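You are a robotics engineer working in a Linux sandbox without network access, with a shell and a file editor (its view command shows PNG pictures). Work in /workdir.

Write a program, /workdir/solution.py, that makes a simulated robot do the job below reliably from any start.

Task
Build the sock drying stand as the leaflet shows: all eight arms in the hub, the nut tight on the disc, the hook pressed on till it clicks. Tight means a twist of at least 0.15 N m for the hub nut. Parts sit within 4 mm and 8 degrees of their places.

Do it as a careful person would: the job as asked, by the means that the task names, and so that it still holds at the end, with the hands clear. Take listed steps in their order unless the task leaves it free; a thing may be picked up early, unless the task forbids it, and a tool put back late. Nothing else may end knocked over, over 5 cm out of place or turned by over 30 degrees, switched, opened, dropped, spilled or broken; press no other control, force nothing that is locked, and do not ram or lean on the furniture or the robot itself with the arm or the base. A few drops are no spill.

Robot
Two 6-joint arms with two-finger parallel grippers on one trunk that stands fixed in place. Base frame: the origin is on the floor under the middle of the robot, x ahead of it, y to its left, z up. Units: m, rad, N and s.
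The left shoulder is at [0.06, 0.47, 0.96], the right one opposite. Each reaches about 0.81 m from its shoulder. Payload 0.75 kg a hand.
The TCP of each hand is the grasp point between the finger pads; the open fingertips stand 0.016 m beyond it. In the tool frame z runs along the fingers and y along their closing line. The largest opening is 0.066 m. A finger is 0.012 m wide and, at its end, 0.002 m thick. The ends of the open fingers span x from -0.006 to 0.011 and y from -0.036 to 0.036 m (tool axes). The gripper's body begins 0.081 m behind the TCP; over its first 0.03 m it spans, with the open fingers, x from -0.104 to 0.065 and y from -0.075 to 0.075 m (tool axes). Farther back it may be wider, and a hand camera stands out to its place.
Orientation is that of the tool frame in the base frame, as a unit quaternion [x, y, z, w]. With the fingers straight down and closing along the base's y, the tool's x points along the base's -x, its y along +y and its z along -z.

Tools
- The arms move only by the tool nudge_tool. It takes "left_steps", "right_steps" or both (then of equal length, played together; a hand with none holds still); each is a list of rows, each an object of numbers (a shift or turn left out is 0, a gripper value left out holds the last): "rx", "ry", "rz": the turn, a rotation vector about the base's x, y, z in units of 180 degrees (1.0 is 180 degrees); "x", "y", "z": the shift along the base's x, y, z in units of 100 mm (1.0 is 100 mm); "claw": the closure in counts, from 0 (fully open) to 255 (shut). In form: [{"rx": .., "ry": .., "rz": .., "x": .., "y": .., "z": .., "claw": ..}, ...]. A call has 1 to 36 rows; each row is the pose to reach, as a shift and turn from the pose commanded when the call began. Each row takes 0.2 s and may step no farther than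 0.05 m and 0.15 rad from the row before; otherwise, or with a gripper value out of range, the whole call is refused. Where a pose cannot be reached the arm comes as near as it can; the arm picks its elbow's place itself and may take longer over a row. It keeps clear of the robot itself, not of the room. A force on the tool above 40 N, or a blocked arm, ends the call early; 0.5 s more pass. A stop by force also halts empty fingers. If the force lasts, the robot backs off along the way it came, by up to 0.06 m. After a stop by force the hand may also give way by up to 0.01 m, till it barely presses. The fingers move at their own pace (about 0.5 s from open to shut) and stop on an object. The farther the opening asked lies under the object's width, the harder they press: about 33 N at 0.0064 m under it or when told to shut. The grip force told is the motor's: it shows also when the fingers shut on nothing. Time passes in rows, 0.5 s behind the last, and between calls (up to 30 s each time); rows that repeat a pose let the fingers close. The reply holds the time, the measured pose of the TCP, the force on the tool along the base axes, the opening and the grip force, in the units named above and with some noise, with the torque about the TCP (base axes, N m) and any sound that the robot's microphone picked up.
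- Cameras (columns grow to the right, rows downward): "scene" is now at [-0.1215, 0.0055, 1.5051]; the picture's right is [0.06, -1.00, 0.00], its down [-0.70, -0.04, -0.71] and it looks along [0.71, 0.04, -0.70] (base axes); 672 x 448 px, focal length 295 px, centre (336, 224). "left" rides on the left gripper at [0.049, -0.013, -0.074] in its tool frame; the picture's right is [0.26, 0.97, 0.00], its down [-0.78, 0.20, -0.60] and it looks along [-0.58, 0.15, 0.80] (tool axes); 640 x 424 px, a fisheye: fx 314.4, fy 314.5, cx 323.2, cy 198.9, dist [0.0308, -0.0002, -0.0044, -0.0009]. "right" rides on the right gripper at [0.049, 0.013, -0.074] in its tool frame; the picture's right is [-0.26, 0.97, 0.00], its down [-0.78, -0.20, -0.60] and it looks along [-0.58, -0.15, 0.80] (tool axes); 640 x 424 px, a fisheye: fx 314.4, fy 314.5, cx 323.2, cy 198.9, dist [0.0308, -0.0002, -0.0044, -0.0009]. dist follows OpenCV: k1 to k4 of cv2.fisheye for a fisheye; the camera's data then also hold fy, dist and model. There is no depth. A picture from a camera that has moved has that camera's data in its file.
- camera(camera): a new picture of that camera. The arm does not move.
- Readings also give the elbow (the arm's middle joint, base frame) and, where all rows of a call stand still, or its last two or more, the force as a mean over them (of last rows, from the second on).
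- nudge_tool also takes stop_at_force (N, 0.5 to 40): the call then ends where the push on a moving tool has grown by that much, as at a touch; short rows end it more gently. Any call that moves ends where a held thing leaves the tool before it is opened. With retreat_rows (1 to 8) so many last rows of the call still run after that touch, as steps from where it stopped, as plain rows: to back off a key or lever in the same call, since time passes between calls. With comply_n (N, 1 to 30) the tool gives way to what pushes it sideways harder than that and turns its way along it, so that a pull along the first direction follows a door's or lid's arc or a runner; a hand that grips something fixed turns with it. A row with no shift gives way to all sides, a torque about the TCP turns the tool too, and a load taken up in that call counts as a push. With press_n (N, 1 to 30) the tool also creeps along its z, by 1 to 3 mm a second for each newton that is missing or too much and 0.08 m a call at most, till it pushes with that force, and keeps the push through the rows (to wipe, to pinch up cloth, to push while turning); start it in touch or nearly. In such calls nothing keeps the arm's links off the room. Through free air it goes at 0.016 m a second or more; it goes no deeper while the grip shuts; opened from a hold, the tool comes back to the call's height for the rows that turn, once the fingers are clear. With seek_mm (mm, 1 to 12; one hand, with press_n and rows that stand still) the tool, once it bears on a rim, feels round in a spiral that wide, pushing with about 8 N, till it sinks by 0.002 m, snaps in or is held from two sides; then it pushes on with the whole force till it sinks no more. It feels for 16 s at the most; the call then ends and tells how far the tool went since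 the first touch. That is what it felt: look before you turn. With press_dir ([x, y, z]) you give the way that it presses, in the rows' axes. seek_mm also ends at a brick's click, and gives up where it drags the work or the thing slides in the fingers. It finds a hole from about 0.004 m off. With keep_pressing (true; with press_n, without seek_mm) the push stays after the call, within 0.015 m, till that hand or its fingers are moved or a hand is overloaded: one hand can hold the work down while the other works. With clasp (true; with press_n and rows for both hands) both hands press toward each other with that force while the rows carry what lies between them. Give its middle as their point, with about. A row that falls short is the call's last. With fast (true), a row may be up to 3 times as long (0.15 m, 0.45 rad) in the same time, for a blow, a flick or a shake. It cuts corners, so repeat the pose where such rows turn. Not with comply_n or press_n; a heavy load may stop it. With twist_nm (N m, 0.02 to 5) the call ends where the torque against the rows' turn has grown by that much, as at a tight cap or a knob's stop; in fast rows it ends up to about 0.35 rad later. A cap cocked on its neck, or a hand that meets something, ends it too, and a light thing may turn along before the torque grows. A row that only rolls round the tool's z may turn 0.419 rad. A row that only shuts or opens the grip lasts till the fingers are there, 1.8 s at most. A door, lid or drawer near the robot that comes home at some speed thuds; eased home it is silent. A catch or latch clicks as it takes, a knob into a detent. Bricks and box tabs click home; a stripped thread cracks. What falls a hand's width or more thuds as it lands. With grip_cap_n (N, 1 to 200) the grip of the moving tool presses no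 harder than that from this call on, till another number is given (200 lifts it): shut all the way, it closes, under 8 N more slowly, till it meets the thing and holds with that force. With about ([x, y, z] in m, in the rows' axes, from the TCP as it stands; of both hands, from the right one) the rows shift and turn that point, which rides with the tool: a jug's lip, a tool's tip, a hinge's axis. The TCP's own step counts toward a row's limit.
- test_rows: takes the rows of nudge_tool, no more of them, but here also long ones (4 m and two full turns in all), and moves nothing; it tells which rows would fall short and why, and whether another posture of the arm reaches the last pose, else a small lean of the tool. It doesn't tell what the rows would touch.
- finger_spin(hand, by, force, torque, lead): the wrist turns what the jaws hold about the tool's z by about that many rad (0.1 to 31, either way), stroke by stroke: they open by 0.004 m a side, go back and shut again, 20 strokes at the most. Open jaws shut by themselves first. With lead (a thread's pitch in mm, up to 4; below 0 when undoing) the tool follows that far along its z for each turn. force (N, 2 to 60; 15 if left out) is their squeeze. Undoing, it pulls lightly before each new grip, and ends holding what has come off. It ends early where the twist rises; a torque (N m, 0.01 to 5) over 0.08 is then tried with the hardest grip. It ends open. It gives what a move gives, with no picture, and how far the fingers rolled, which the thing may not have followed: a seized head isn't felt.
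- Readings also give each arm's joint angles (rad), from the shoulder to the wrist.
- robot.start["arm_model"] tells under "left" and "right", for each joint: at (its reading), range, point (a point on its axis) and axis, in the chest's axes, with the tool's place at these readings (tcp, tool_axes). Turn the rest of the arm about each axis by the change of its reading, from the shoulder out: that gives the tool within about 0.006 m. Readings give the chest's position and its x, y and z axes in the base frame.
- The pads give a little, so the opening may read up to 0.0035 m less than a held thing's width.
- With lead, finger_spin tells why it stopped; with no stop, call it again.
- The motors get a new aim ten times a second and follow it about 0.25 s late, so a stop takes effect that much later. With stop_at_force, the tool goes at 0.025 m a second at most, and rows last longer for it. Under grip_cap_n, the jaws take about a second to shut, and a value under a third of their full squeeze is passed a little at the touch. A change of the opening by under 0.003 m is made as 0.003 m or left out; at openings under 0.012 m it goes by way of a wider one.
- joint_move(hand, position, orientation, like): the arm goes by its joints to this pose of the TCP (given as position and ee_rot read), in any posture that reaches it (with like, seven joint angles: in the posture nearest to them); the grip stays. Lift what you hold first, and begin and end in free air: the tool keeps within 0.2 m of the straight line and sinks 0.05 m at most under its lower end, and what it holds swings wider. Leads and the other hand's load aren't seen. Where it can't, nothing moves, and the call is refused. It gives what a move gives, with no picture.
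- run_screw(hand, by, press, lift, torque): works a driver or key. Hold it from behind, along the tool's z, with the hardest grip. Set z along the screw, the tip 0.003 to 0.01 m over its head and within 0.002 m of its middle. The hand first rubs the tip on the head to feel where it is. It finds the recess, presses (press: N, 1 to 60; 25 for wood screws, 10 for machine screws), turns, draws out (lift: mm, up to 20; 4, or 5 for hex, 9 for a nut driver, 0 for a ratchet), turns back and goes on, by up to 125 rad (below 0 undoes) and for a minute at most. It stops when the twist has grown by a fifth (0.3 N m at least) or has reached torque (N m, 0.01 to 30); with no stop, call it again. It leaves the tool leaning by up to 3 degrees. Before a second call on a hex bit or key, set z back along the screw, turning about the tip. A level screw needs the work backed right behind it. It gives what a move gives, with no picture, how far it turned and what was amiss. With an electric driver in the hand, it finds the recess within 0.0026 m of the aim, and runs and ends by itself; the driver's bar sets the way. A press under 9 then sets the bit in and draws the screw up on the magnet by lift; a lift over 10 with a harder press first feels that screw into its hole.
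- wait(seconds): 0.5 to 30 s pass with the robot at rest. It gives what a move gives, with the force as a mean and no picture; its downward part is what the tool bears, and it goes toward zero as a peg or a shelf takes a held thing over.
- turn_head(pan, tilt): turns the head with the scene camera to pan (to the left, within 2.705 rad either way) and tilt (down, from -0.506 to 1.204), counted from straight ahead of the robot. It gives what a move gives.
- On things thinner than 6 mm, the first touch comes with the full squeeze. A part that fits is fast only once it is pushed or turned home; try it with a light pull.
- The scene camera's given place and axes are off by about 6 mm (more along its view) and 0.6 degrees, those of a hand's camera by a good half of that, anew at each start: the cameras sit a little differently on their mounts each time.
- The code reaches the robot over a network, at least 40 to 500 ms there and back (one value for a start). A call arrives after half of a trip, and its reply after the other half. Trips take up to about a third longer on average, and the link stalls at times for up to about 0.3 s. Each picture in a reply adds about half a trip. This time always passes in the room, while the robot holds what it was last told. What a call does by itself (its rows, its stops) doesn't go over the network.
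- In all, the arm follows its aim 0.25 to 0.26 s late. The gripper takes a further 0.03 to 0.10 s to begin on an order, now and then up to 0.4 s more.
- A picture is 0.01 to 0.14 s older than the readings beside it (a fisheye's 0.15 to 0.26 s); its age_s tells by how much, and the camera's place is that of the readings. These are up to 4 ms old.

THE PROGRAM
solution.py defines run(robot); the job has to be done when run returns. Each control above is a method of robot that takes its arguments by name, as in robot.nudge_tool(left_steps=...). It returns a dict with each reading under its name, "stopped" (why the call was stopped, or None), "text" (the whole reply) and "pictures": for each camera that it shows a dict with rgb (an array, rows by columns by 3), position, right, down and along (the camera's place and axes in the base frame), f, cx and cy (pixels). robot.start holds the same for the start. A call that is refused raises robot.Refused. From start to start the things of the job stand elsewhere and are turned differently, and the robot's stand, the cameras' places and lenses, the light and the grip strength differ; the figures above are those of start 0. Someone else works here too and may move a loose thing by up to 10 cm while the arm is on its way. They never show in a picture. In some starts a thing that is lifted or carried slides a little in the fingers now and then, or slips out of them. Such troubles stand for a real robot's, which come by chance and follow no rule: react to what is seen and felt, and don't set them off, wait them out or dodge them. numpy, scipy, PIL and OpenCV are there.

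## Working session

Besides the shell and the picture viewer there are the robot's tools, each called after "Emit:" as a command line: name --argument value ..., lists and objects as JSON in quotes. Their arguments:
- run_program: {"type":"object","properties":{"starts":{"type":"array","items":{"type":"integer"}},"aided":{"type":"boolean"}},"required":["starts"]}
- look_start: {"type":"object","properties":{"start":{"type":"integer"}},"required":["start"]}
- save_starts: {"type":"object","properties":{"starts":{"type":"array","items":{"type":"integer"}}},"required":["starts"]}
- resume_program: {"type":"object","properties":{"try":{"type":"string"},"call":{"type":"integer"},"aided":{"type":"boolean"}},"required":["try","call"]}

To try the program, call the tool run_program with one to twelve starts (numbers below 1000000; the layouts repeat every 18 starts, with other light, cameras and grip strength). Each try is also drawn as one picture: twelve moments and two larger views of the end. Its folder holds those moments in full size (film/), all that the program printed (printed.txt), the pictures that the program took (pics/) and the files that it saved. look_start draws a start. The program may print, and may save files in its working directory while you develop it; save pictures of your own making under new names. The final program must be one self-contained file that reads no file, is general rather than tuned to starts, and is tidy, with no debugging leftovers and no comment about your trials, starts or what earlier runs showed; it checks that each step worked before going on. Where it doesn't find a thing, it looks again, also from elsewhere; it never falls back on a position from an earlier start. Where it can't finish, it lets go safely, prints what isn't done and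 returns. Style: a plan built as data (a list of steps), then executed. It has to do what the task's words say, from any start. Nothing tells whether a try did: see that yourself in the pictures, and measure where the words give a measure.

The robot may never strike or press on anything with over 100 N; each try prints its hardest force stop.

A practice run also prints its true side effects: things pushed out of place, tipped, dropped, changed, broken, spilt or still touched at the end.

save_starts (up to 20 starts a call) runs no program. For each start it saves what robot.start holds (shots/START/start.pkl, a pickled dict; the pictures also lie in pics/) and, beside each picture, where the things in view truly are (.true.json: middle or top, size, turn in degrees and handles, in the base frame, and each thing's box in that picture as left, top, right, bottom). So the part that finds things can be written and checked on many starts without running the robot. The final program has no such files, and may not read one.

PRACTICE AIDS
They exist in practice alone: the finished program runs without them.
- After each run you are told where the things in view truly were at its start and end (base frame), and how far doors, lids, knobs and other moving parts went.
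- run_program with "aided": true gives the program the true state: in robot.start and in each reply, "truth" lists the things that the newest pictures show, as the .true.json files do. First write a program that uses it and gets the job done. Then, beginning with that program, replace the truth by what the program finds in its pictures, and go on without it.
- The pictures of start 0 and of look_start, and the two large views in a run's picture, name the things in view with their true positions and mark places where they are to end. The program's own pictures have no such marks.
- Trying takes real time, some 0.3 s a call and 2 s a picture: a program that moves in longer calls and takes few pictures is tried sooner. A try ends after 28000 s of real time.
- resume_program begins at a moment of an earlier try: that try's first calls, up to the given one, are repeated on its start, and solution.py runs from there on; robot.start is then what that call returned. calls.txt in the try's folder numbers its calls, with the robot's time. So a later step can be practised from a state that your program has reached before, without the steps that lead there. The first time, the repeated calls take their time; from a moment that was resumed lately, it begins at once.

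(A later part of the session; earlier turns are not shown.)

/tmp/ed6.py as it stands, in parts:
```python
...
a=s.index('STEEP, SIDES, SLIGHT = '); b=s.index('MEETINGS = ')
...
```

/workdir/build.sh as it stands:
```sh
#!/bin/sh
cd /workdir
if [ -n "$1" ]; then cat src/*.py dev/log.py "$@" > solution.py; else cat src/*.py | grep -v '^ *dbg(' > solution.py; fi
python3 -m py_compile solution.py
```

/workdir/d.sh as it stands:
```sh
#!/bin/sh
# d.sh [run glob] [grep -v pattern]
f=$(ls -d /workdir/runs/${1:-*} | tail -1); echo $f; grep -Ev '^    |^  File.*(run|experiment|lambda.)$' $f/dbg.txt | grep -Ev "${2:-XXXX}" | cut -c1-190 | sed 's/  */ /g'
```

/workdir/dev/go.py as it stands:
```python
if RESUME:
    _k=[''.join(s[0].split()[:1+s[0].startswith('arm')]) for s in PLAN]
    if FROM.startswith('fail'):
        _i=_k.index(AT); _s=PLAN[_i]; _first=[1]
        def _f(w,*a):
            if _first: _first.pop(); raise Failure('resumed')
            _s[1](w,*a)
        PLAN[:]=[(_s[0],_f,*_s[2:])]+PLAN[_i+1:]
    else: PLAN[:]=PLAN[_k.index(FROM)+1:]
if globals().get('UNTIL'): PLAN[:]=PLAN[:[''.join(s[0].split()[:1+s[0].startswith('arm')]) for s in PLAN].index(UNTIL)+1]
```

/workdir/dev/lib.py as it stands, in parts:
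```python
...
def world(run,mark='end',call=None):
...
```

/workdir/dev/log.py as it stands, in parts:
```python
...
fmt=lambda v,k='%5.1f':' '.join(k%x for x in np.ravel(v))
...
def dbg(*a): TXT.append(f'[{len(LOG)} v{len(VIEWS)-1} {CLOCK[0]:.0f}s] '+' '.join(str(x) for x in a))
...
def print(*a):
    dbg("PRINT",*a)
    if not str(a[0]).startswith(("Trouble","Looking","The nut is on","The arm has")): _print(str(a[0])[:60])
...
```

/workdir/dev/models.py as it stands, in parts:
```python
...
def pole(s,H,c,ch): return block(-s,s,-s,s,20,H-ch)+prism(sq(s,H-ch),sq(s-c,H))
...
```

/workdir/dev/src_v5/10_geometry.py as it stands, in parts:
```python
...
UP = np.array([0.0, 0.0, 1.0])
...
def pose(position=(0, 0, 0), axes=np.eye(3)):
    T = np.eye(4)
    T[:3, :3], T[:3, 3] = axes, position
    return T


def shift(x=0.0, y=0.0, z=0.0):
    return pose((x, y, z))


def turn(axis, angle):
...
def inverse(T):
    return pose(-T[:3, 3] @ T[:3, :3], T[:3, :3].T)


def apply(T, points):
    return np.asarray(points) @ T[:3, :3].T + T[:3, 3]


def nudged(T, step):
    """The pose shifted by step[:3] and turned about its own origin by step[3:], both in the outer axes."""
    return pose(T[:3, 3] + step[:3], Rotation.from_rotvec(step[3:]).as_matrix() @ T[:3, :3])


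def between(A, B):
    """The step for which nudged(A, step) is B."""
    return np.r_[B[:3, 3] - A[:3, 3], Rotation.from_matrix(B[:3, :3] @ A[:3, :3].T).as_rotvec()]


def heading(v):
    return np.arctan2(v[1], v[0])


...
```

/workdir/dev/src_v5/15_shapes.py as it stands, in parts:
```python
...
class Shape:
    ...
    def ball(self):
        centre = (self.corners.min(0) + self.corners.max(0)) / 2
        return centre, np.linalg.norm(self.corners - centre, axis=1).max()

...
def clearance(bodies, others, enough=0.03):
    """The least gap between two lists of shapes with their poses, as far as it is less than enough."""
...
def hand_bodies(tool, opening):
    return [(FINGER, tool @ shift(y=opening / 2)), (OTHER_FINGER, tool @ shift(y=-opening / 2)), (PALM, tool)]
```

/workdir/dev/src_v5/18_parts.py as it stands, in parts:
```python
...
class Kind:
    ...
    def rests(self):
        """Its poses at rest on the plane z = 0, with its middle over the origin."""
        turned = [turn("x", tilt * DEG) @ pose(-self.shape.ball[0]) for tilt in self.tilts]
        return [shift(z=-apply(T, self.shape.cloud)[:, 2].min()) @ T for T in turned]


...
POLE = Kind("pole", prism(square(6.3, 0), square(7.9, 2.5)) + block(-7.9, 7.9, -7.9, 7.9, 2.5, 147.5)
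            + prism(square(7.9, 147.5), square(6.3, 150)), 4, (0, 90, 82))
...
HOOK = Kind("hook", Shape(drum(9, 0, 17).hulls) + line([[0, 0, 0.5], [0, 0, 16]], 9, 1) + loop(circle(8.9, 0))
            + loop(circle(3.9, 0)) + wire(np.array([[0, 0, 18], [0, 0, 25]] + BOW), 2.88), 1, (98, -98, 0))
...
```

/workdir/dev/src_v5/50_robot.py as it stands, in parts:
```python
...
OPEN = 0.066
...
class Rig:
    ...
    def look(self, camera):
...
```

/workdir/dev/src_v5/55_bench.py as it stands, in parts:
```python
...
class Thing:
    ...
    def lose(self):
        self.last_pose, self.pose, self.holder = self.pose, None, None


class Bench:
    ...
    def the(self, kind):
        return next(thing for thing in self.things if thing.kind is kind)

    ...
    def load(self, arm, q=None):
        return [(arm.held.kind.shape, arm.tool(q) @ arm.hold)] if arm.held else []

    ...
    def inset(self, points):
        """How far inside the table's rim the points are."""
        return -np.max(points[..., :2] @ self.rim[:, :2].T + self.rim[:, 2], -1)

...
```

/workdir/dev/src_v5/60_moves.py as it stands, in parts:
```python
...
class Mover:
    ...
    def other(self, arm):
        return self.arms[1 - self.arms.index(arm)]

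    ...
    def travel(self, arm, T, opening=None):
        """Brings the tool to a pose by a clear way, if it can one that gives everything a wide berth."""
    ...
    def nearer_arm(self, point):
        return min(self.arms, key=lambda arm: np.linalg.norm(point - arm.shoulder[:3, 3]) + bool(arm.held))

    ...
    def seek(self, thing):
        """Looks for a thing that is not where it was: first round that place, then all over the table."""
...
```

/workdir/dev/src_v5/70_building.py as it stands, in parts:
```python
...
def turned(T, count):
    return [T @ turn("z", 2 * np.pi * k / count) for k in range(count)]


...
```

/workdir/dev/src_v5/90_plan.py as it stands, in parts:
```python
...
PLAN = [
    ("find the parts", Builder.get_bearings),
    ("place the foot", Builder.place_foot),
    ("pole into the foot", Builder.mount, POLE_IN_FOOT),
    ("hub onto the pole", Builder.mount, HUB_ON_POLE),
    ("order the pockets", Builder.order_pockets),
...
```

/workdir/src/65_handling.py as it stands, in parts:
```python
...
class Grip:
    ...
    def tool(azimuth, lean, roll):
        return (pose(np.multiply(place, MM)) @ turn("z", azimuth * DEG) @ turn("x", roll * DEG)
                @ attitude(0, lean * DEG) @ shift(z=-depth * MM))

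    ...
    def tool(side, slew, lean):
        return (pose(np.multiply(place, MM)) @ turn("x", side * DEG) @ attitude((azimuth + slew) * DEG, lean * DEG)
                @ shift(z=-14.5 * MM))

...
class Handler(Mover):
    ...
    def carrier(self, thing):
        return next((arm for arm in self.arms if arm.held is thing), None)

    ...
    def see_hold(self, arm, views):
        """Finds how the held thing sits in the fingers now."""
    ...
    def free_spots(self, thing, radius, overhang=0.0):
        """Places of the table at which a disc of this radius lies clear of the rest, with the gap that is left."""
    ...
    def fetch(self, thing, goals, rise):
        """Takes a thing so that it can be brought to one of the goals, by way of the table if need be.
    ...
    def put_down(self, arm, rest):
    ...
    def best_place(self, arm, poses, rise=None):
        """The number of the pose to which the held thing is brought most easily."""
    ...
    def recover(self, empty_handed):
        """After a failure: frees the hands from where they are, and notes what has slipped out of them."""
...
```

```bash
cd /workdir && ./d.sh "062*" | head -40 && cat > dev/far.py <<'EOF'
_rng=np.random.default_rng(5)
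def _far(w,kind,lo,hi):
    b=w.bench; thing=b.the(kind); w.recover(empty_handed=True)
    if thing.pose is None: w.seek(thing)
    arm=w.nearer_arm(thing.middle); spots,_=w.free_spots(thing,kind.shape.ball[1]+0.02)
    rel=spots-arm.shoulder[:3,3]; r=np.linalg.norm(rel[:,:2],axis=1); ro=np.linalg.norm((spots-w.other(arm).shoulder[:3,3])[:,:2],axis=1)
    ok=(r>lo)&(r<hi)&(ro>0.7)&(b.inset(spots)>0.08); spots,rel=spots[ok],rel[ok]
    if not len(spots): dbg('TEST no spot'); return
    ks=_rng.integers(len(spots),size=12); rest=kind.rests[1 if kind is POLE else _rng.integers(2)]; d=_rng.uniform(-0.2,0.2)+np.pi*_rng.integers(2)
    if kind is POLE: goals=[pose(spots[k]+0.008*UP)@turn('z',heading(rel[k]))@turn('y',-0.4)@turn('z',d+e)@rest for k in ks for e in (0,np.pi)]
    else: goals=[pose(spots[k]+0.002*UP)@turn('z',heading(rel[k])+d)@rest for k in ks]
    arm=w.fetch(thing,goals,None); G=goals[w.best_place(arm,goals)]; w.put_down(arm,G); thing.lose(); w.missed_from=[]; w.looked_from=[]
    dbg('TEST laid',kind.name,'r %.3f'%np.linalg.norm((apply(G,kind.shape.ball[0])-arm.shoulder[:3,3])[:2]))
def _back(w,kind):
    b=w.bench; thing=b.the(kind); goals=turned(shift(0.37,0.0,b.height+(0.23 if kind is HOOK else 0.1)),24)
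    arm=w.carrier(thing) or w.fetch(thing,goals,0.025)
    w.travel(arm,goals[w.best_place(arm,goals,0.025)]@inverse(arm.hold)); h=arm.hold
    f=w.see_hold(arm,[w.rig.look(arm.side)]); dbg('TEST held',kind.name,'m %.2f'%f.merit,fmt(1e3*between(h,arm.hold)),[ (t['tilt']) for t in DUMP.get('truth',[]) if kind.name in t['name']])
PLAN[1:]=[s for kind,lo,hi in [(HOOK,0.605,0.62),(HOOK,0.62,0.635),(HOOK,0.635,0.65),(HOOK,0.61,0.64),(POLE,0.6,0.615),(POLE,0.61,0.625),(POLE,0.615,0.63)] for s in (('lay '+kind.name,_far,kind,lo,hi),('back '+kind.name,_back,kind))]
TRIES=5
EOF
./build.sh dev/far.py dev/go.py
```

```text
/workdir/runs/062_start106
[0 v-1 0s] STEP hook pressed on till it clicks
[0 v-1 0s] PRINT Trouble with 'hook pressed on till it clicks': resumed.
[0 v-1 0s] MARK fail0
[0 v-1 0s] 
[2 v-1 1152s] travel right [0, 1] 0.09 0.40 1.59 0.59 1.00 0.49 room 30 30 1
[4 v0 1155s] travel right [0, 1] -0.06 0.53 1.47 0.86 0.85 2.20 room 30 30 1
[6 v1 1159s] travel right [0, 2, 1] 0.73 0.71 1.22 -0.95 1.15 -2.10 room 30 30 1
[9 v2 1170s] refit hook m 0.72 s 115 -0.2 -0.1 -0.3 2.9 0.4 -0.2 
[9 v2 1170s] search hook m 0.72 s 115 637.4 -328.6 748.6 0.71
[9 v2 1170s] fetch hook (7.221695211521188, 1, 220, [0, 6])
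[9 v2 1170s] relay 7.703374740051284 (1, 229) (1, 9) 470.2 -427.2 750.9
[9 v2 1170s] grasp hook right lean 60 x up -0.87 skew 0 cost 6.0
[9 v2 1170s] travel right [0, 1] 0.46 0.92 1.05 -0.53 1.09 -0.98 room 30 21 1
[11 v3 1180s] refit hook m 0.71 s 76 0.2 0.5 0.0 0.2 2.2 1.5 
[13 v3 1183s] settled 0 0.6 -0.5 1.4 2.4 -5.2 -1.1 | trim -1 -5 5 -2 -5 3
[15 v3 1185s] settled 0 0.6 0.3 0.1 4.1 1.4 -6.0 | trim -2 -1 -5 5 1 3
[16 v3 1186s] shut 0.0168 26.2 -0.2 -0.4 -0.5 -4.3 -1.8 5.3
[17 v3 1187s] travel right [0, 2, 15, 1] 0.84 0.50 1.33 1.04 0.68 -1.32 room 12 18 1
[18 v3 1194s] travel left [0, 1] -0.33 0.22 2.00 -1.58 1.15 1.08 room 30 27 1
[21 v5 1199s] refit hook m 0.59 s 79 -0.2 -0.3 0.3 -8.8 12.5 0.0 
[21 v5 1199s] refit nut m 0.43 s 88 -0.3 -0.5 1.1 -1.3 -2.0 32.7 
[23 v5 1201s] settled 0 1.0 -0.9 0.2 2.5 -2.1 -0.4 | trim -3 -1 3 6 -0 -8
[24 v6 1201s] travel left [0, 13, 15, 1] -1.52 0.44 1.51 1.20 1.57 -0.89 room 25 30 1
[28 v8 1211s] refit hook m 0.48 s 92 -0.1 -0.2 0.3 -22.4 8.4 3.3 
[28 v8 1211s] refit nut m 0.42 s 107 0.4 -0.1 -0.2 -1.1 0.5 16.6 
[32 v8 1215s] settled 3 -0.6 -0.6 0.2 -16.9 -0.1 8.8 | trim -0 -4 -6 -6 -1 1
[33 v8 1216s] feel 0.0 0.0 | 1.6 0.6 1.4 2.9 -8.7 -1.5 [1.4 2.2 2.5]
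[34 v8 1217s] feel -0.7 0.7 | 0.3 -0.2 -1.0 -7.6 -6.1 2.9 [ 6.6 6.6 -1.7]
[35 v8 1218s] feel 0.3 -0.2 | 0.4 -0.0 -1.5 -3.0 -9.9 0.8 [ 4.2 4.4 -0.7]
[36 v8 1218s] feel 0.1 -1.4 | -0.8 -0.9 -4.6 -5.3 -6.0 1.9 [ 7. 7.9 -1.7]
[37 v8 1220s] push 1.0 0.9 0.3 1.1 4.5 -6.6 -1.2 [-6. -6.8 -0.5]
[38 v8 1221s] push 1.0 1.0 0.2 1.0 3.5 -4.6 -2.6 [0.4 0.3 2.8]
[42 v10 1223s] refit nut m 0.52 s 75 0.2 -0.3 0.4 2.0 -0.5 6.1 
[42 v10 1223s] refit hook m 0.53 s 88 -0.5 -0.5 -0.5 4.8 7.6 6.8 
[42 v10 1223s] sits -0.0 0.4 0.2 4.7 6.5 1568.9
[42 v10 1223s] sits -0.0 0.4 0.2 4.7 6.5 1568.9
[42 v10 1223s] grasp hook left lean 20 x up -0.34 skew 0 cost 0.4
[42 v10 1223s] travel right [0, 1] -0.51 -0.39 1.82 -0.00 1.70 0.01 room 20 30 1
[43 v10 1230s] travel left [0, 19, 1] -1.03 0.53 0.86 0.35 1.68 -1.34 room 30 24 1
```

Emit:
run_program --starts '[97,100,102,107]' --aided true

```text
start 97: the program ran to its end; ended at 540 s after 282 calls; force stops 0; side effects: none; picture: runs/063_start97/film.png
truly, at the start (base frame, m): sock stand foot middle [0.359, 0.138, 0.778], turned -25.0 degrees; square pole middle [0.54, -0.213, 0.83], turned -85.0 degrees; sock stand hub middle [0.546, -0.106, 0.804], turned -34.0 degrees; peg arm middle [0.236, 0.462, 0.791], turned -108.0 degrees; peg arm middle [0.27, 0.45, 0.791], turned -108.0 degrees; peg arm middle [0.304, 0.439, 0.791], turned -108.0 degrees; peg arm middle [0.338, 0.428, 0.791], turned -108.0 degrees; peg arm middle [0.372, 0.416, 0.791], turned -108.0 degrees; peg arm middle [0.406, 0.405, 0.791], turned -108.0 degrees; peg arm middle [0.441, 0.394, 0.791], turned -108.0 degrees; peg arm middle [0.475, 0.382, 0.791], turned -108.0 degrees; locking disc middle [0.432, -0.243, 0.76], turned -21.0 degrees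; hub nut middle [0.248, -0.184, 0.762], turned -63.0 degrees; sock stand hook middle [0.34, -0.23, 0.762], turned -135.0 degrees; arm board middle [0.354, 0.418, 0.778], turned -108.0 degrees; hub board middle [0.446, -0.176, 0.761], turned -85.0 degrees
truly, at the end (base frame, m): sock stand foot middle [0.359, 0.138, 0.778], turned -25.0 degrees; square pole middle [0.54, -0.213, 0.83], turned -85.0 degrees; sock stand hub middle [0.546, -0.106, 0.804], turned -34.0 degrees; peg arm middle [0.236, 0.462, 0.791], turned -108.0 degrees; peg arm middle [0.27, 0.45, 0.791], turned -108.0 degrees; peg arm middle [0.304, 0.439, 0.791], turned -108.0 degrees; peg arm middle [0.338, 0.428, 0.791], turned -108.0 degrees; peg arm middle [0.372, 0.416, 0.791], turned -108.0 degrees; peg arm middle [0.406, 0.405, 0.791], turned -108.0 degrees; peg arm middle [0.441, 0.394, 0.791], turned -108.0 degrees; peg arm middle [0.475, 0.382, 0.791], turned -108.0 degrees; locking disc middle [0.432, -0.243, 0.76], turned -21.0 degrees; hub nut middle [0.248, -0.184, 0.762], turned -63.0 degrees; sock stand hook middle [0.466, -0.432, 0.754], turned 40.0 degrees; arm board middle [0.354, 0.418, 0.778], turned -108.0 degrees
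Not done: lay pole; back pole; lay pole; back pole; lay pole

start 100: the program ran to its end; ended at 210 s after 93 calls; force stops 0; side effects: none; picture: runs/063_start100/film.png
truly, at the start (base frame, m): sock stand foot middle [0.476, 0.064, 0.778], turned -173.0 degrees; square pole middle [0.538, -0.276, 0.831], turned -79.0 degrees; sock stand hub middle [0.354, -0.228, 0.805], turned 24.0 degrees; peg arm middle [0.299, 0.333, 0.792], turned -95.0 degrees; peg arm middle [0.335, 0.33, 0.792], turned -95.0 degrees; peg arm middle [0.37, 0.326, 0.792], turned -95.0 degrees; peg arm middle [0.406, 0.323, 0.792], turned -95.0 degrees; peg arm middle [0.442, 0.32, 0.792], turned -95.0 degrees; peg arm middle [0.478, 0.317, 0.792], turned -95.0 degrees; peg arm middle [0.514, 0.314, 0.792], turned -95.0 degrees; peg arm middle [0.55, 0.311, 0.792], turned -95.0 degrees; locking disc middle [0.447, -0.25, 0.761], turned -31.0 degrees; hub nut middle [0.339, -0.379, 0.762], turned 87.0 degrees; sock stand hook middle [0.598, -0.249, 0.755], turned -94.0 degrees; arm board middle [0.424, 0.318, 0.779], turned -95.0 degrees; hub board middle [0.442, -0.249, 0.762], turned -79.0 degrees
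truly, at the end (base frame, m): sock stand foot middle [0.476, 0.064, 0.778], turned -173.0 degrees; square pole middle [0.538, -0.276, 0.831], turned -79.0 degrees; sock stand hub middle [0.354, -0.228, 0.805], turned 24.0 degrees; peg arm middle [0.299, 0.333, 0.792], turned -95.0 degrees; peg arm middle [0.335, 0.33, 0.792], turned -95.0 degrees; peg arm middle [0.37, 0.326, 0.792], turned -95.0 degrees; peg arm middle [0.406, 0.323, 0.792], turned -95.0 degrees; peg arm middle [0.442, 0.32, 0.792], turned -95.0 degrees; peg arm middle [0.478, 0.317, 0.792], turned -95.0 degrees; peg arm middle [0.514, 0.314, 0.792], turned -95.0 degrees; peg arm middle [0.55, 0.311, 0.792], turned -95.0 degrees; locking disc middle [0.447, -0.25, 0.761], turned -31.0 degrees; hub nut middle [0.339, -0.379, 0.762], turned 87.0 degrees; sock stand hook middle [0.598, -0.249, 0.755], turned -94.0 degrees; arm board middle [0.424, 0.318, 0.779], turned -95.0 degrees
Not done: lay hook; back hook; lay hook; back hook; lay hook

start 102: the program ran to its end; ended at 607 s after 290 calls; force stops 0; side effects: none; picture: runs/063_start102/film.png
truly, at the start (base frame, m): sock stand foot middle [0.366, 0.004, 0.766], turned 27.0 degrees; square pole middle [0.517, -0.328, 0.818], turned -81.0 degrees; sock stand hub middle [0.438, -0.251, 0.792], turned 55.0 degrees; peg arm middle [0.258, 0.255, 0.779], turned -91.0 degrees; peg arm middle [0.293, 0.255, 0.779], turned -91.0 degrees; peg arm middle [0.329, 0.254, 0.779], turned -91.0 degrees; peg arm middle [0.365, 0.254, 0.779], turned -91.0 degrees; peg arm middle [0.401, 0.253, 0.779], turned -91.0 degrees; peg arm middle [0.437, 0.253, 0.779], turned -91.0 degrees; peg arm middle [0.473, 0.252, 0.779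], turned -91.0 degrees; peg arm middle [0.509, 0.252, 0.779], turned -91.0 degrees; locking disc middle [0.545, -0.213, 0.746], turned 27.0 degrees; hub nut middle [0.29, -0.344, 0.751], turned 141.0 degrees; sock stand hook middle [0.296, -0.419, 0.742], turned 20.0 degrees; arm board middle [0.383, 0.249, 0.766], turned -91.0 degrees; hub board middle [0.421, -0.299, 0.749], turned -81.0 degrees
truly, at the end (base frame, m): sock stand foot middle [0.366, 0.004, 0.766], turned 27.0 degrees; square pole middle [0.465, -0.214, 0.819], turned -61.0 degrees; sock stand hub middle [0.373, -0.172, 0.792], turned 75.0 degrees; peg arm middle [0.258, 0.255, 0.779], turned -91.0 degrees; peg arm middle [0.293, 0.255, 0.779], turned -91.0 degrees; peg arm middle [0.329, 0.254, 0.779], turned -91.0 degrees; peg arm middle [0.365, 0.254, 0.779], turned -91.0 degrees; peg arm middle [0.401, 0.253, 0.779], turned -91.0 degrees; peg arm middle [0.437, 0.253, 0.779], turned -91.0 degrees; peg arm middle [0.473, 0.252, 0.779], turned -91.0 degrees; peg arm middle [0.509, 0.252, 0.779], turned -91.0 degrees; locking disc middle [0.536, -0.18, 0.74], turned -20.0 degrees; hub nut middle [0.275, -0.329, 0.751], turned -179.0 degrees; sock stand hook middle [0.459, -0.537, 0.742], turned 21.0 degrees
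Not done: lay pole; back pole; lay pole; back pole; lay pole

start 107: the program ran to its end; ended at 741 s after 415 calls; force stops 0; side effects: none; picture: runs/063_start107/film.png
truly, at the start (base frame, m): sock stand foot middle [0.448, 0.078, 0.769], turned -37.0 degrees; square pole middle [0.506, -0.307, 0.822], turned -86.0 degrees; sock stand hub middle [0.448, -0.194, 0.795], turned -51.0 degrees; peg arm middle [0.282, 0.406, 0.783], turned -94.0 degrees; peg arm middle [0.318, 0.403, 0.783], turned -94.0 degrees; peg arm middle [0.354, 0.4, 0.783], turned -94.0 degrees; peg arm middle [0.39, 0.398, 0.783], turned -94.0 degrees; peg arm middle [0.425, 0.395, 0.783], turned -94.0 degrees; peg arm middle [0.461, 0.393, 0.783], turned -94.0 degrees; peg arm middle [0.497, 0.39, 0.783], turned -94.0 degrees; peg arm middle [0.533, 0.388, 0.783], turned -94.0 degrees; locking disc middle [0.293, -0.324, 0.752], turned 159.0 degrees; hub nut middle [0.249, -0.19, 0.753], turned -161.0 degrees; sock stand hook middle [0.398, -0.283, 0.753], turned 127.0 degrees; arm board middle [0.407, 0.392, 0.77], turned -94.0 degrees; hub board middle [0.413, -0.269, 0.753], turned -86.0 degrees
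truly, at the end (base frame, m): sock stand foot middle [0.448, 0.078, 0.769], turned -37.0 degrees; square pole middle [0.496, -0.44, 0.747], turned 135.0 degrees; sock stand hub middle [0.448, -0.186, 0.795], turned -49.0 degrees; peg arm middle [0.282, 0.406, 0.783], turned -94.0 degrees; peg arm middle [0.318, 0.403, 0.783], turned -94.0 degrees; peg arm middle [0.354, 0.4, 0.783], turned -94.0 degrees; peg arm middle [0.39, 0.398, 0.783], turned -94.0 degrees; peg arm middle [0.425, 0.395, 0.783], turned -94.0 degrees; peg arm middle [0.461, 0.393, 0.783], turned -94.0 degrees; peg arm middle [0.497, 0.39, 0.783], turned -94.0 degrees; peg arm middle [0.533, 0.388, 0.783], turned -94.0 degrees; locking disc middle [0.3, -0.322, 0.752], turned 162.0 degrees; hub nut middle [0.249, -0.19, 0.753], turned -161.0 degrees; sock stand hook middle [0.452, -0.534, 0.745], turned 38.0 degrees; arm board middle [0.407, 0.392, 0.77], turned -94.0 degrees
The pole has slipped.
The stand is built.
```

```bash
cd /workdir && for d in $(ls -d runs/* | tail -4); do echo $d; grep -E "TEST|Trouble|grasp|shut|Error" $d/dbg.txt | cut -c1-150 | sed 's/  */ /g'; done
```

```text
runs/063_start100
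[68 v30 113s] PRINT Trouble with 'lay hook': no grip brings the hook to its place.
[74 v33 154s] PRINT Trouble with 'lay hook': no grip brings the hook to its place.
[80 v36 172s] PRINT Trouble with 'lay hook': no grip brings the hook to its place.
[86 v39 188s] PRINT Trouble with 'lay hook': no grip brings the hook to its place.
[92 v42 201s] PRINT Trouble with 'lay hook': no grip brings the hook to its place.
runs/063_start102
[74 v33 149s] PRINT Trouble with 'lay hook': no grip brings the hook to its place.
[80 v36 160s] grasp hook right lean 90 x up -1.00 skew 0 cost 6.0
[87 v37 177s] shut 0.0168 32.8 -0.8 0.3 -0.4 -3.7 1.3 2.4
[99 v38 201s] TEST laid hook r 0.606
[105 v41 211s] grasp hook right lean 80 x up -0.98 skew 0 cost 6.0
[112 v42 227s] shut 0.0168 33.0 1.0 -0.7 0.8 -7.7 -2.8 2.9
[115 v43 234s] TEST held hook m 0.38 0.2 -0.0 -0.4 0.0 10.2 1.4 [2]
[123 v44 252s] grasp hook right lean 100 x up 0.98 skew 0 cost 6.0
[132 v45 270s] shut 0.0168 33.1 -0.6 1.4 -1.0 6.2 5.8 2.7
[140 v46 283s] TEST laid hook r 0.620
[146 v49 295s] grasp hook right lean 100 x up 0.98 skew 0 cost 6.0
[154 v50 311s] shut 0.0164 33.6 -0.4 0.0 -0.6 10.2 8.9 -5.8
[157 v51 320s] TEST held hook m 0.52 0.8 0.0 0.0 -0.4 1.7 0.4 [1]
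[166 v52 340s] PRINT Trouble with 'lay hook': no grip brings the hook to its place.
[172 v55 350s] grasp hook right lean 90 x up -1.00 skew 0 cost 6.0
[179 v56 368s] shut 0.0164 33.2 0.9 -0.7 0.8 3.5 -3.9 -6.0
[191 v57 386s] TEST laid hook r 0.636
[197 v60 396s] grasp hook right lean 100 x up 0.98 skew 0 cost 6.0
[206 v61 416s] shut 0.0164 32.6 -0.9 0.3 0.0 0.0 9.0 0.2
[210 v62 428s] TEST held hook m 0.46 -0.1 0.1 0.2 3.8 8.3 -11.4 [3]
[218 v63 445s] grasp hook right lean 100 x up -0.98 skew 0 cost 6.0
[227 v64 462s] shut 0.0168 33.1 -0.8 0.2 -0.7 -1.9 8.7 1.0
[236 v65 477s] TEST laid hook r 0.614
[242 v68 486s] grasp hook right lean 100 x up 0.98 skew 0 cost 6.0
[251 v69 508s] shut 0.0168 32.4 0.1 0.5 0.6 -0.3 3.0 -2.8
[255 v70 520s] TEST held hook m 0.46 0.6 0.1 0.1 1.0 6.9 -4.1 [2]
[265 v71 540s] PRINT Trouble with 'lay pole': no grip brings the pole to its place.
[277 v77 566s] PRINT Trouble with 'lay pole': no grip brings the pole to its place.
[281 v79 580s] PRINT Trouble with 'lay pole': no grip brings the pole to its place.
[287 v82 592s] PRINT Trouble with 'lay pole': no grip brings the pole to its place.
[289 v83 599s] PRINT Trouble with 'lay pole': no grip brings the pole to its place.
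runs/063_start107
[68 v30 89s] PRINT Trouble with 'lay hook': no grip brings the hook to its place.
[74 v33 129s] grasp hook right lean 100 x up 0.98 skew 0 cost 6.0
[83 v34 152s] shut 0.0165 31.0 1.2 0.1 -0.2 2.6 -5.0 0.4
[93 v35 171s] TEST laid hook r 0.609
[99 v38 181s] grasp hook right lean 90 x up -1.00 skew 0 cost 6.0
[107 v39 196s] shut 0.0169 31.0 2.1 0.6 1.5 -0.7 -8.6 0.1
[110 v40 205s] TEST held hook m 0.57 0.6 0.2 -2.8 -2.5 61.8 -8.5 [3]
[118 v41 221s] grasp hook right lean 100 x up 0.98 skew 0 cost 6.0
[125 v42 235s] shut 0.0165 31.1 0.1 0.3 -0.8 -0.5 -3.2 4.0
[136 v43 254s] TEST laid hook r 0.624
[142 v46 262s] grasp hook right lean 100 x up 0.98 skew 0 cost 6.0
[149 v47 273s] shut 0.0165 31.0 0.7 -0.2 0.4 3.7 -0.3 -2.8
[152 v48 282s] TEST held hook m 0.58 0.4 0.2 0.4 2.5 -0.0 -7.2 [3]
[161 v49 299s] PRINT Trouble with 'lay hook': no grip brings the hook to its place.
[167 v52 309s] grasp hook right lean 90 x up -1.00 skew 0 cost 6.0
[174 v53 325s] shut 0.0165 31.2 1.1 0.1 0.4 2.4 -4.8 -1.9
[182 v54 337s] TEST laid hook r 0.638
[188 v57 345s] grasp hook right lean 90 x up -1.00 skew 0 cost 6.0
[197 v58 359s] shut 0.0165 31.1 0.9 0.2 0.6 -3.6 -7.0 3.8
[200 v59 369s] TEST held hook m 0.59 1.1 0.2 -2.8 0.0 106.7 -6.7 [6]
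[208 v60 383s] grasp hook right lean 100 x up -0.98 skew 0 cost 6.0
[217 v61 395s] shut 0.0167 30.9 -1.2 -0.8 -0.5 2.3 7.4 -1.4
[226 v62 408s] TEST laid hook r 0.611
[232 v65 417s] grasp hook right lean 100 x up 0.98 skew 0 cost 6.0
[239 v66 431s] shut 0.0167 31.3 0.3 0.1 -0.9 3.5 1.2 -5.7
[242 v67 440s] TEST held hook m 0.55 -0.2 0.2 0.6 1.8 -2.5 -6.2 [3]
[251 v68 457s] PRINT Trouble with 'lay pole': no grip brings the pole to its place.
[257 v71 467s] PRINT Trouble with 'lay pole': no grip brings the pole to its place.
[263 v74 481s] grasp pole right lean 80 x up 0.98 skew 0 cost 0.9
[271 v75 502s] shut 0.015 31.0 -0.6 0.4 -0.4 4.1 0.9 2.6
[280 v76 517s] TEST laid pole r 0.597
[286 v79 525s] grasp pole right lean 60 x up 0.87 skew 21 cost 9.9
[293 v80 544s] shut 0.015 31.0 0.8 0.9 0.6 -1.1 -1.6 4.1
[296 v81 551s] TEST held pole m 0.59 -1.3 -1.1 -0.8 5.3 -7.6 12.6 [179]
[305 v82 566s] grasp pole right lean 90 x up 1.00 skew 0 cost 1.0
[312 v83 574s] shut 0.015 30.9 -1.3 0.1 -0.5 0.4 8.5 -3.7
[321 v84 587s] TEST laid pole r 0.607
[327 v87 594s] grasp pole right lean 90 x up 1.00 skew 0 cost 1.2
[337 v88 611s] shut 0.015 30.9 4.7 -0.1 10.8 0.7 -20.2 9.4
[340 v89 621s] TEST held pole m 0.69 0.2 0.9 1.1 -1.3 17.1 -7.9 [177]
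[349 v90 638s] grasp pole right lean 80 x up 0.98 skew 0 cost 1.1
[356 v91 645s] shut 0.015 31.5 0.5 -0.3 -0.9 1.6 0.4 -1.6
[357 v91 647s] PRINT Trouble with 'lay pole': stopped in row 7 (right hand): the held thing left the tool; the commanded pose is now the measured one.
[365 v94 657s] grasp pole right lean 80 x up 0.98 skew 0 cost 1.1
[372 v95 670s] shut 0.015 30.8 1.6 0.4 0.3 3.1 -9.4 -2.5
[384 v96 685s] TEST laid pole r 0.614
[390 v99 694s] grasp pole right lean 90 x up 1.00 skew 0 cost 1.2
[400 v100 709s] shut 0.015 31.1 -0.5 1.0 -0.6 15.4 3.8 9.3
[404 v101 720s] TEST held pole m 0.64 0.0 0.7 0.8 -5.1 17.3 -5.9 [177]
runs/063_start97
[68 v30 96s] PRINT Trouble with 'lay hook': no grip brings the hook to its place.
[74 v33 136s] grasp hook right lean 70 x up -0.94 skew 0 cost 6.0
[81 v34 155s] shut 0.0169 25.9 0.3 -0.1 0.2 -2.5 0.8 4.7
[90 v35 171s] TEST laid hook r 0.611
[96 v38 179s] grasp hook right lean 90 x up -1.00 skew 0 cost 6.0
[104 v39 195s] shut 0.0166 26.2 1.6 -1.4 0.5 -0.0 -7.5 -2.9
[107 v40 205s] TEST held hook m 0.37 1.3 0.4 0.4 -1.9 19.9 -3.2 [1]
[115 v41 220s] grasp hook right lean 100 x up -0.98 skew 0 cost 6.0
[124 v42 232s] shut 0.0166 25.8 0.7 -0.7 1.2 -1.1 -3.7 5.7
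[136 v43 248s] TEST laid hook r 0.621
[142 v46 259s] grasp hook right lean 100 x up 0.98 skew 0 cost 6.0
[149 v47 275s] shut 0.0166 25.3 0.3 0.4 0.2 -1.3 2.2 -6.1
[153 v48 286s] TEST held hook m 0.40 1.5 -0.5 0.4 29.4 -365.7 -20.3 [22]
[161 v49 300s] PRINT Trouble with 'lay hook': no grip brings the hook to its place.
[167 v52 308s] grasp hook right lean 100 x up 0.98 skew 0 cost 6.0
[176 v53 324s] shut 0.0166 26.4 -2.0 0.5 -0.1 11.5 15.0 -1.7
[186 v54 340s] TEST laid hook r 0.641
[192 v57 347s] grasp hook right lean 100 x up 0.98 skew 0 cost 6.0
[199 v58 363s] shut 0.0166 26.0 -0.1 1.2 0.0 -2.1 3.5 4.0
[203 v59 375s] TEST held hook m 0.39 0.1 0.2 1.4 -7.1 -24.0 7.9 [6]
[212 v60 390s] grasp hook right lean 100 x up -0.98 skew 0 cost 6.0
[221 v61 406s] shut 0.0169 26.3 1.7 0.2 1.3 -1.8 7.9 -3.2
[230 v62 419s] TEST laid hook r 0.612
[236 v65 428s] grasp hook right lean 100 x up 0.98 skew 0 cost 6.0
[244 v66 444s] shut 0.0169 26.0 -0.2 0.2 0.5 -2.5 1.9 2.2
[247 v67 454s] TEST held hook m 0.38 -0.0 0.2 0.1 -1.5 -4.6 3.8 [3]
[257 v68 472s] PRINT Trouble with 'lay pole': no grip brings the pole to its place.
[263 v71 481s] PRINT Trouble with 'lay pole': no grip brings the pole to its place.
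[269 v74 495s] PRINT Trouble with 'lay pole': no grip brings the pole to its place.
[275 v77 512s] PRINT Trouble with 'lay pole': no grip brings the pole to its place.
[281 v80 526s] PRINT Trouble with 'lay pole': no grip brings the pole to its place.
```

View /workdir/runs/063_start102/film.png

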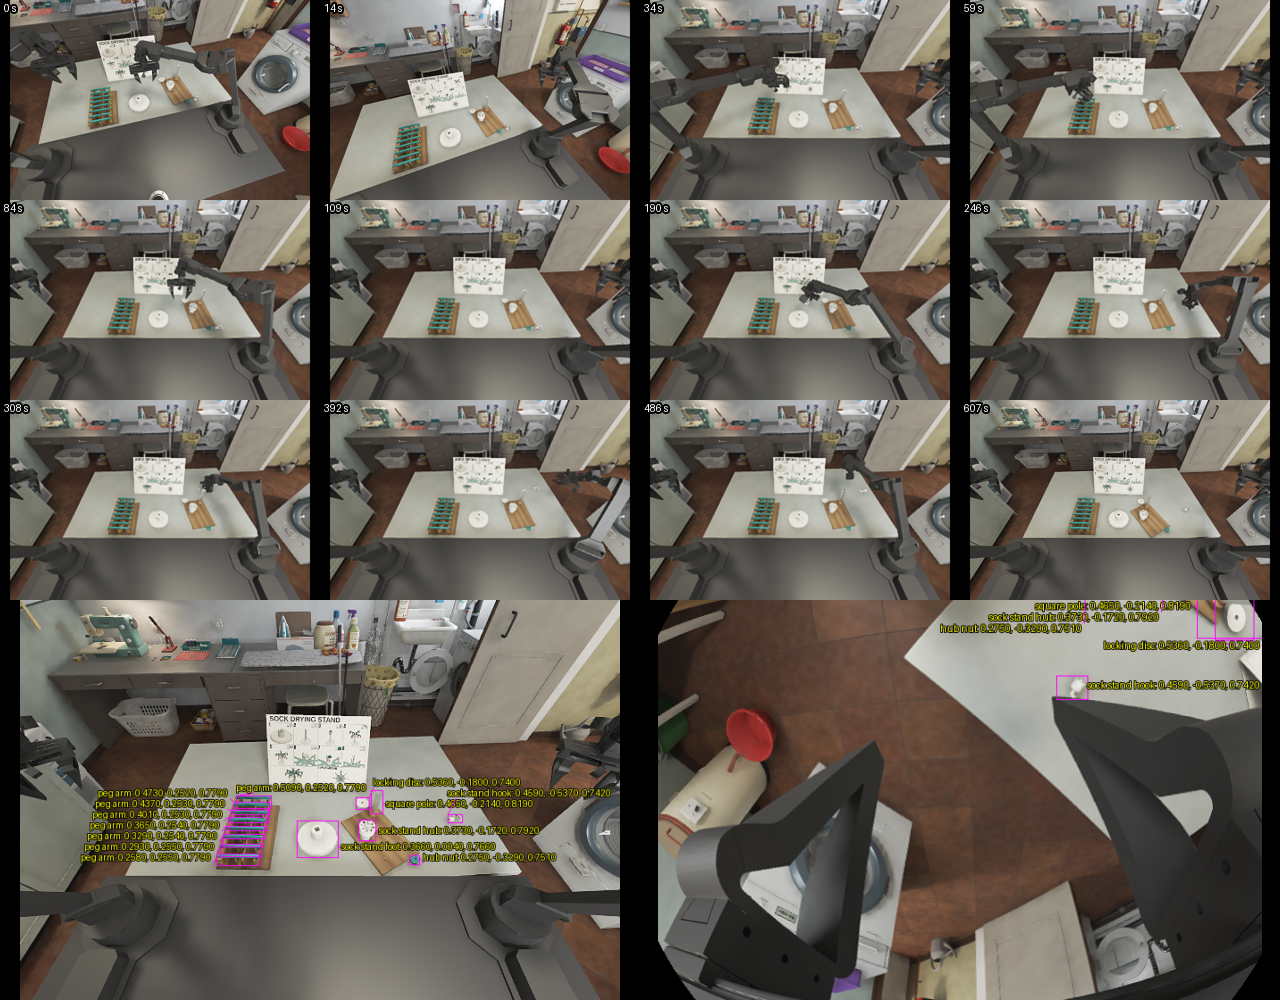

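```bash
cd /workdir && cat > /tmp/t.py <<'EOF'
import pickle,sys,numpy as np
for run in ('063_start102','063_start107'):
    d=pickle.load(open(f'/workdir/runs/{run}/log.pkl','rb')); last={}
    for k,c in enumerate(d['log']):
        for t in c['r'].get('truth') or []:
            if t['name'] in('sock stand hub','hub board','square pole'):
                p=np.array(t['centre'])
                if t['name'] in last and np.linalg.norm(p-last[t['name']][1])>0.002: print(run,last[t['name']][0],'->',k+1,t['name'],last[t['name']][1],p)
                last[t['name']]=(k+1,p)
EOF
python3 /tmp/t.py | head -24; ./d.sh "063_start102" "settled|^.[0-9]* v[0-9]* [0-9]*s. $" | sed -n '22,75p'
```

```text
063_start102 267 -> 268 square pole [ 0.517 -0.328  0.818] [ 0.467 -0.213  0.819]
063_start102 267 -> 268 sock stand hub [ 0.438 -0.251  0.792] [ 0.373 -0.172  0.792]
063_start102 267 -> 268 hub board [ 0.421 -0.299  0.749] [ 0.373 -0.222  0.749]
063_start102 269 -> 270 square pole [ 0.467 -0.213  0.819] [ 0.465 -0.214  0.819]
063_start107 251 -> 252 square pole [ 0.506 -0.307  0.822] [ 0.511 -0.287  0.822]
063_start107 251 -> 252 sock stand hub [ 0.448 -0.194  0.795] [ 0.448 -0.186  0.795]
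063_start107 251 -> 252 hub board [ 0.413 -0.269  0.753] [ 0.417 -0.261  0.753]
063_start107 271 -> 272 square pole [ 0.511 -0.287  0.822] [ 0.509 -0.287  0.876]
063_start107 272 -> 273 square pole [ 0.509 -0.287  0.876] [ 0.644 -0.378  0.807]
063_start107 274 -> 275 square pole [ 0.644 -0.378  0.807] [ 0.643 -0.378  0.772]
063_start107 275 -> 276 square pole [ 0.643 -0.378  0.772] [ 0.644 -0.377  0.774]
063_start107 277 -> 278 square pole [ 0.644 -0.376  0.774] [ 0.643 -0.376  0.752]
063_start107 278 -> 279 square pole [ 0.643 -0.376  0.752] [ 0.648 -0.376  0.747]
063_start107 292 -> 293 square pole [ 0.648 -0.376  0.747] [ 0.657 -0.376  0.747]
063_start107 293 -> 294 square pole [ 0.657 -0.376  0.747] [ 0.658 -0.374  0.799]
063_start107 294 -> 295 square pole [ 0.658 -0.374  0.799] [ 0.369 -0.005  0.909]
063_start107 297 -> 298 square pole [ 0.369 -0.005  0.909] [ 0.556 -0.456  0.801]
063_start107 299 -> 300 square pole [ 0.556 -0.456  0.801] [ 0.555 -0.454  0.766]
063_start107 301 -> 302 square pole [ 0.555 -0.454  0.765] [ 0.556 -0.456  0.766]
063_start107 302 -> 303 square pole [ 0.556 -0.456  0.766] [ 0.558 -0.457  0.747]
063_start107 312 -> 313 square pole [ 0.557 -0.456  0.747] [ 0.556 -0.456  0.799]
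063_start107 313 -> 314 square pole [ 0.556 -0.456  0.799] [ 0.658 -0.41   0.808]
063_start107 315 -> 316 square pole [ 0.658 -0.41   0.808] [ 0.658 -0.411  0.77 ]
063_start107 317 -> 318 square pole [ 0.657 -0.411  0.769] [ 0.66  -0.412  0.775]
[68 v30 110s] MARK find
[68 v30 110s] STEP lay hook
[68 v30 110s] travel right [0, 1] -0.48 -0.12 2.32 0.41 1.32 -0.49 room 30 30 1
[70 v31 142s] travel right [0, 1] 0.42 -0.40 2.46 0.03 1.01 0.93 room 30 30 1
[72 v32 145s] travel right [0, 1] -0.45 0.47 1.70 0.55 1.76 0.51 room 30 30 1
[74 v33 149s] search hook m 0.51 s 85 285.3 -393.7 744.4 0.51
[74 v33 149s] fetch hook None
[74 v33 149s] pick False
[74 v33 149s] PRINT Trouble with 'lay hook': no grip brings the hook to its place.
[74 v33 149s] MARK fail74
[74 v33 149s] travel right [0, 1] -0.10 0.44 1.64 0.38 1.75 1.01 room 30 30 1
[76 v34 154s] travel right [0, 1] 0.42 0.15 1.92 0.09 1.46 1.28 room 30 30 1
[78 v35 157s] travel right [0, 1] -0.64 0.26 2.07 0.59 1.61 0.48 room 30 30 1
[80 v36 160s] refit hook m 0.50 s 83 -0.6 -0.4 0.2 2.0 -6.7 8.2 
[80 v36 160s] search hook m 0.50 s 83 284.7 -394.1 744.5 0.50
[80 v36 160s] fetch hook (7.250047048112699, 1, 469, [0, 0])
[80 v36 160s] relay 7.3076377147218095 (1, 26) (1, 199) 455.0 -510.4 745.6
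[80 v36 160s] grasp hook right lean 90 x up -1.00 skew 0 cost 6.0
[80 v36 160s] travel right [0, 1] 0.20 0.23 2.31 0.09 0.85 1.37 room 30 29 1
[82 v37 170s] refit hook m 0.55 s 65 0.2 -0.0 -0.4 2.3 -3.8 15.0 
[87 v37 177s] shut 0.0168 32.8 -0.8 0.3 -0.4 -3.7 1.3 2.4
[87 v37 177s] inward 0.04517597141145402
[88 v37 180s] travel right [0, 3, 16, 1] 0.73 0.99 0.90 -0.12 1.07 -1.66 room 22 30 1
[91 v38 190s] refit hook m 0.36 s 35 -0.0 0.2 0.0 -16.3 -12.6 6.0 
[99 v38 201s] TEST laid hook r 0.606
[99 v38 201s] MARK lay
[99 v38 201s] STEP back hook
[99 v38 201s] travel right [0, 1] 0.63 0.48 1.42 -0.09 0.86 -1.84 room 30 30 1
[101 v39 204s] travel right [0, 1] 1.08 0.60 1.37 -0.83 1.22 -0.83 room 30 30 1
[103 v40 207s] travel right [0, 1] 1.32 0.73 1.22 -1.11 1.27 -2.06 room 30 30 1
[105 v41 211s] refit hook m 0.60 s 93 -1.4 -0.4 -1.7 12.3 6.0 -2.9 
[105 v41 211s] search hook m 0.61 s 93 538.2 -89.8 744.7 0.61
[105 v41 211s] fetch hook (7.0999781342709305, 1, 466, [0, 13])
[105 v41 211s] relay 7.392262851010661 (1, 466) (1, 26) 465.1 -512.1 745.6
[105 v41 211s] grasp hook right lean 80 x up -0.98 skew 0 cost 6.0
[105 v41 211s] travel right [0, 1] 0.80 0.92 1.01 -0.30 1.02 -1.51 room 30 30 1
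[107 v42 220s] refit hook m 0.60 s 73 0.3 -0.1 -0.0 -3.0 -0.4 -4.9 
[112 v42 227s] shut 0.0168 33.0 1.0 -0.7 0.8 -7.7 -2.8 2.9
[113 v42 229s] travel right [0, 3, 1] 0.68 0.46 1.79 1.82 1.00 -2.27 room 27 30 1
[115 v43 234s] refit hook m 0.38 s 37 0.1 -0.4 -0.1 -10.2 0.5 -0.2 
[115 v43 234s] TEST held hook m 0.38 0.2 -0.0 -0.4 0.0 10.2 1.4 [2]
[115 v43 234s] MARK back
[115 v43 234s] STEP lay hook
[116 v43 235s] travel right [0, 2, 15, 1] -0.03 0.54 1.82 -0.38 0.99 -0.31 room 30 30 1
[118 v44 243s] wider m 0.50 s 46 -0.2 0.7 2.6 -23.6 43.4 -7.0
[118 v44 243s] refit hook m 0.45 s 42 0.1 0.2 0.4 -11.1 22.0 -1.1 
[123 v44 252s] fetch hook (8.188859198159873, 1, 247, [0, 1])
[123 v44 252s] relay 7.343988728315744 (1, 26) (1, 199) 455.0 -510.4 745.6
[123 v44 252s] grasp hook right lean 100 x up 0.98 skew 0 cost 6.0
[123 v44 252s] travel right [0, 2, 1] -0.12 0.34 2.10 -0.22 0.59 2.65 room 28 30 1
[125 v45 261s] refit hook m 0.65 s 72 -0.7 0.3 0.9 0.7 0.5 -23.3 
[132 v45 270s] shut 0.0168 33.1 -0.6 1.4 -1.0 6.2 5.8 2.7
[133 v45 272s] travel right [0, 1] 0.11 1.05 0.77 0.01 1.15 1.68 room 29 29 1
[135 v46 276s] refit hook m 0.43 s 49 0.0 0.3 -0.2 -1.8 -1.2 -7.3 
```

```bash
cd /workdir && cat > /tmp/t.py <<'EOF'
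exec(open('/workdir/dev/lib.py').read())
for run,call in (('063_start102',268),('063_start107',252)):
    w=world(run,'find'); d=pickle.load(open(f'/workdir/runs/{run}/log.pkl','rb')); L=d['log']; c=L[call-1]; a=w.arms[1]; pole=w.bench.the(POLE)
    prev=next(x for x in L[call-2::-1] if x.get('side')=='right'); T0=a.tool(prev['q']); g=[]
    for r in c['kw']['right_steps']:
        T=nudged(T0,np.r_[[r[k]/10 for k in 'xyz'],[r[k]*np.pi for k in('rx','ry','rz')]]); g.append(1e3*clearance(hand_bodies(T,OPEN),[(POLE.shape,pole.pose)]))
    print(run,c['name'],fmt(g,'%.0f'))
EOF
python3 /tmp/t.py; sed -n '/    def room(self, arm/,/    def park/p' src/60_moves.py; grep -n "obstacles()\|\.lose()" src/*.py | cut -c1-150
```

```text
063_start102 nudge_tool 30 30 30 18 7 -3 -6 -2 10 21 23 30 30 30 30 30
063_start107 nudge_tool 30 30 13 -1 -8 -1 4 18 28 30 30 30
    def room(self, arm, q, opening, others, enough=0.03):
        """How clear the arm and its load are at these joint angles."""
        *hand, forearm, upper = arm.bodies(q, opening)
        hand += self.bench.load(arm, q)
        return self.bench.room(hand + [forearm], others, clearance(hand, [upper], enough))

    def route(self, arm, goal, width, berth):
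        """The postures of a clear way to the goal, or None: straight through the joints, or over what is between."""
        start = arm.joints()
        others = self.bench.obstacles() + self.other(arm).bodies() + self.bench.load(self.other(arm))
        ends = [(q, self.room(arm, q, width, others)) for q in (start, goal)]
        stops = np.array([start, goal] + self.retreats(arm, start) + self.retreats(arm, goal))

        @functools.cache
        def clear(a, b):
            for q in np.linspace(stops[a], stops[b], int(sweep(stops[b] - stops[a]) / 0.025) + 2)[1:]:
                need = min([0.028] + [gap - 2 * MM + 0.12 * max(sweep(q - end) - 0.05, 0) for end, gap in ends])
                if self.room(arm, q, width, others) < min(need, berth * need):
                    return False
            return True

        lengths = sweep(stops[:, None] - stops) + 0.02
        while True:
            toward = shortest_path(lengths, indices=1, return_predecessors=True)[1]
            if toward[0] < 0:
                return None
            route = [0]
            while route[-1] != 1:
                route.append(toward[route[-1]])
            blocked = next((leg for leg in itertools.pairwise(route) if not clear(*leg)), None)
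            if blocked is None:
                dbg('   travel', arm.side, route, fmt(goal, '%.2f'), 'room', fmt([e[1] * 1e3 for e in ends], '%.0f'), berth)
                return list(stops[route[1:]])
            lengths[blocked] = lengths[blocked[::-1]] = np.inf

    def travel(self, arm, T, opening=None):
        """Brings the tool to a pose by a clear way, if it can one that gives everything a wide berth."""
        goal, width = arm.reach(T), max(arm.opening(), opening or 0)
        route = next(filter(None, (self.route(arm, goal, width, berth) for berth in (1, 0.7, 0.35))), None)
        if not route:
            raise Failure(f"the {arm.side} arm has no clear way")
        arm.trim = np.zeros(6)
        arm.play(arm.aims(route), 0.16 if arm.held else 0.22, opening)

    @staticmethod
    def retreats(arm, q):
        """Postures with the wrist higher, nearer or more to a side than at q, and the hand turned much the same way."""
        wrist = forward(np.eye(4), q)[1][4]
        postures = []
        for rise, share, swing in RETREATS:
            radius = max(share * np.linalg.norm(wrist[:2]), 0.2)
            raised = backward(np.eye(4), shift(radius, 0, wrist[2] + rise + HAND))
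            posture = np.r_[q[0] + swing, raised[1:3], q[3], q[4] + np.cos(q[3]) * np.sum(q[1:3] - raised[1:3]), q[5]]
            if np.isfinite(posture).all():
                postures.append(np.clip(posture, *(arm.limits.T + arm.offset + [[0.03], [-0.03]])))
        return postures

    def park(self, arm):
src/60_moves.py:79:        others = self.bench.obstacles() + self.other(arm).bodies() + self.bench.load(self.other(arm))
src/60_moves.py:149:        others = self.bench.obstacles() + busy + self.bench.load(self.other(arm))
src/65_handling.py:139:            thing.lose()
src/65_handling.py:160:                thing.lose()
src/65_handling.py:181:            thing.lose()
src/65_handling.py:273:            thing.lose()
src/65_handling.py:399:        thing.lose()
src/65_handling.py:417:            if self.bench.room(hand, self.bench.obstacles()) < 0.01 < clearance(hand, self.bench.fixed):
src/70_building.py:111:                foot.lose()
src/70_building.py:317:            thing.lose()
```

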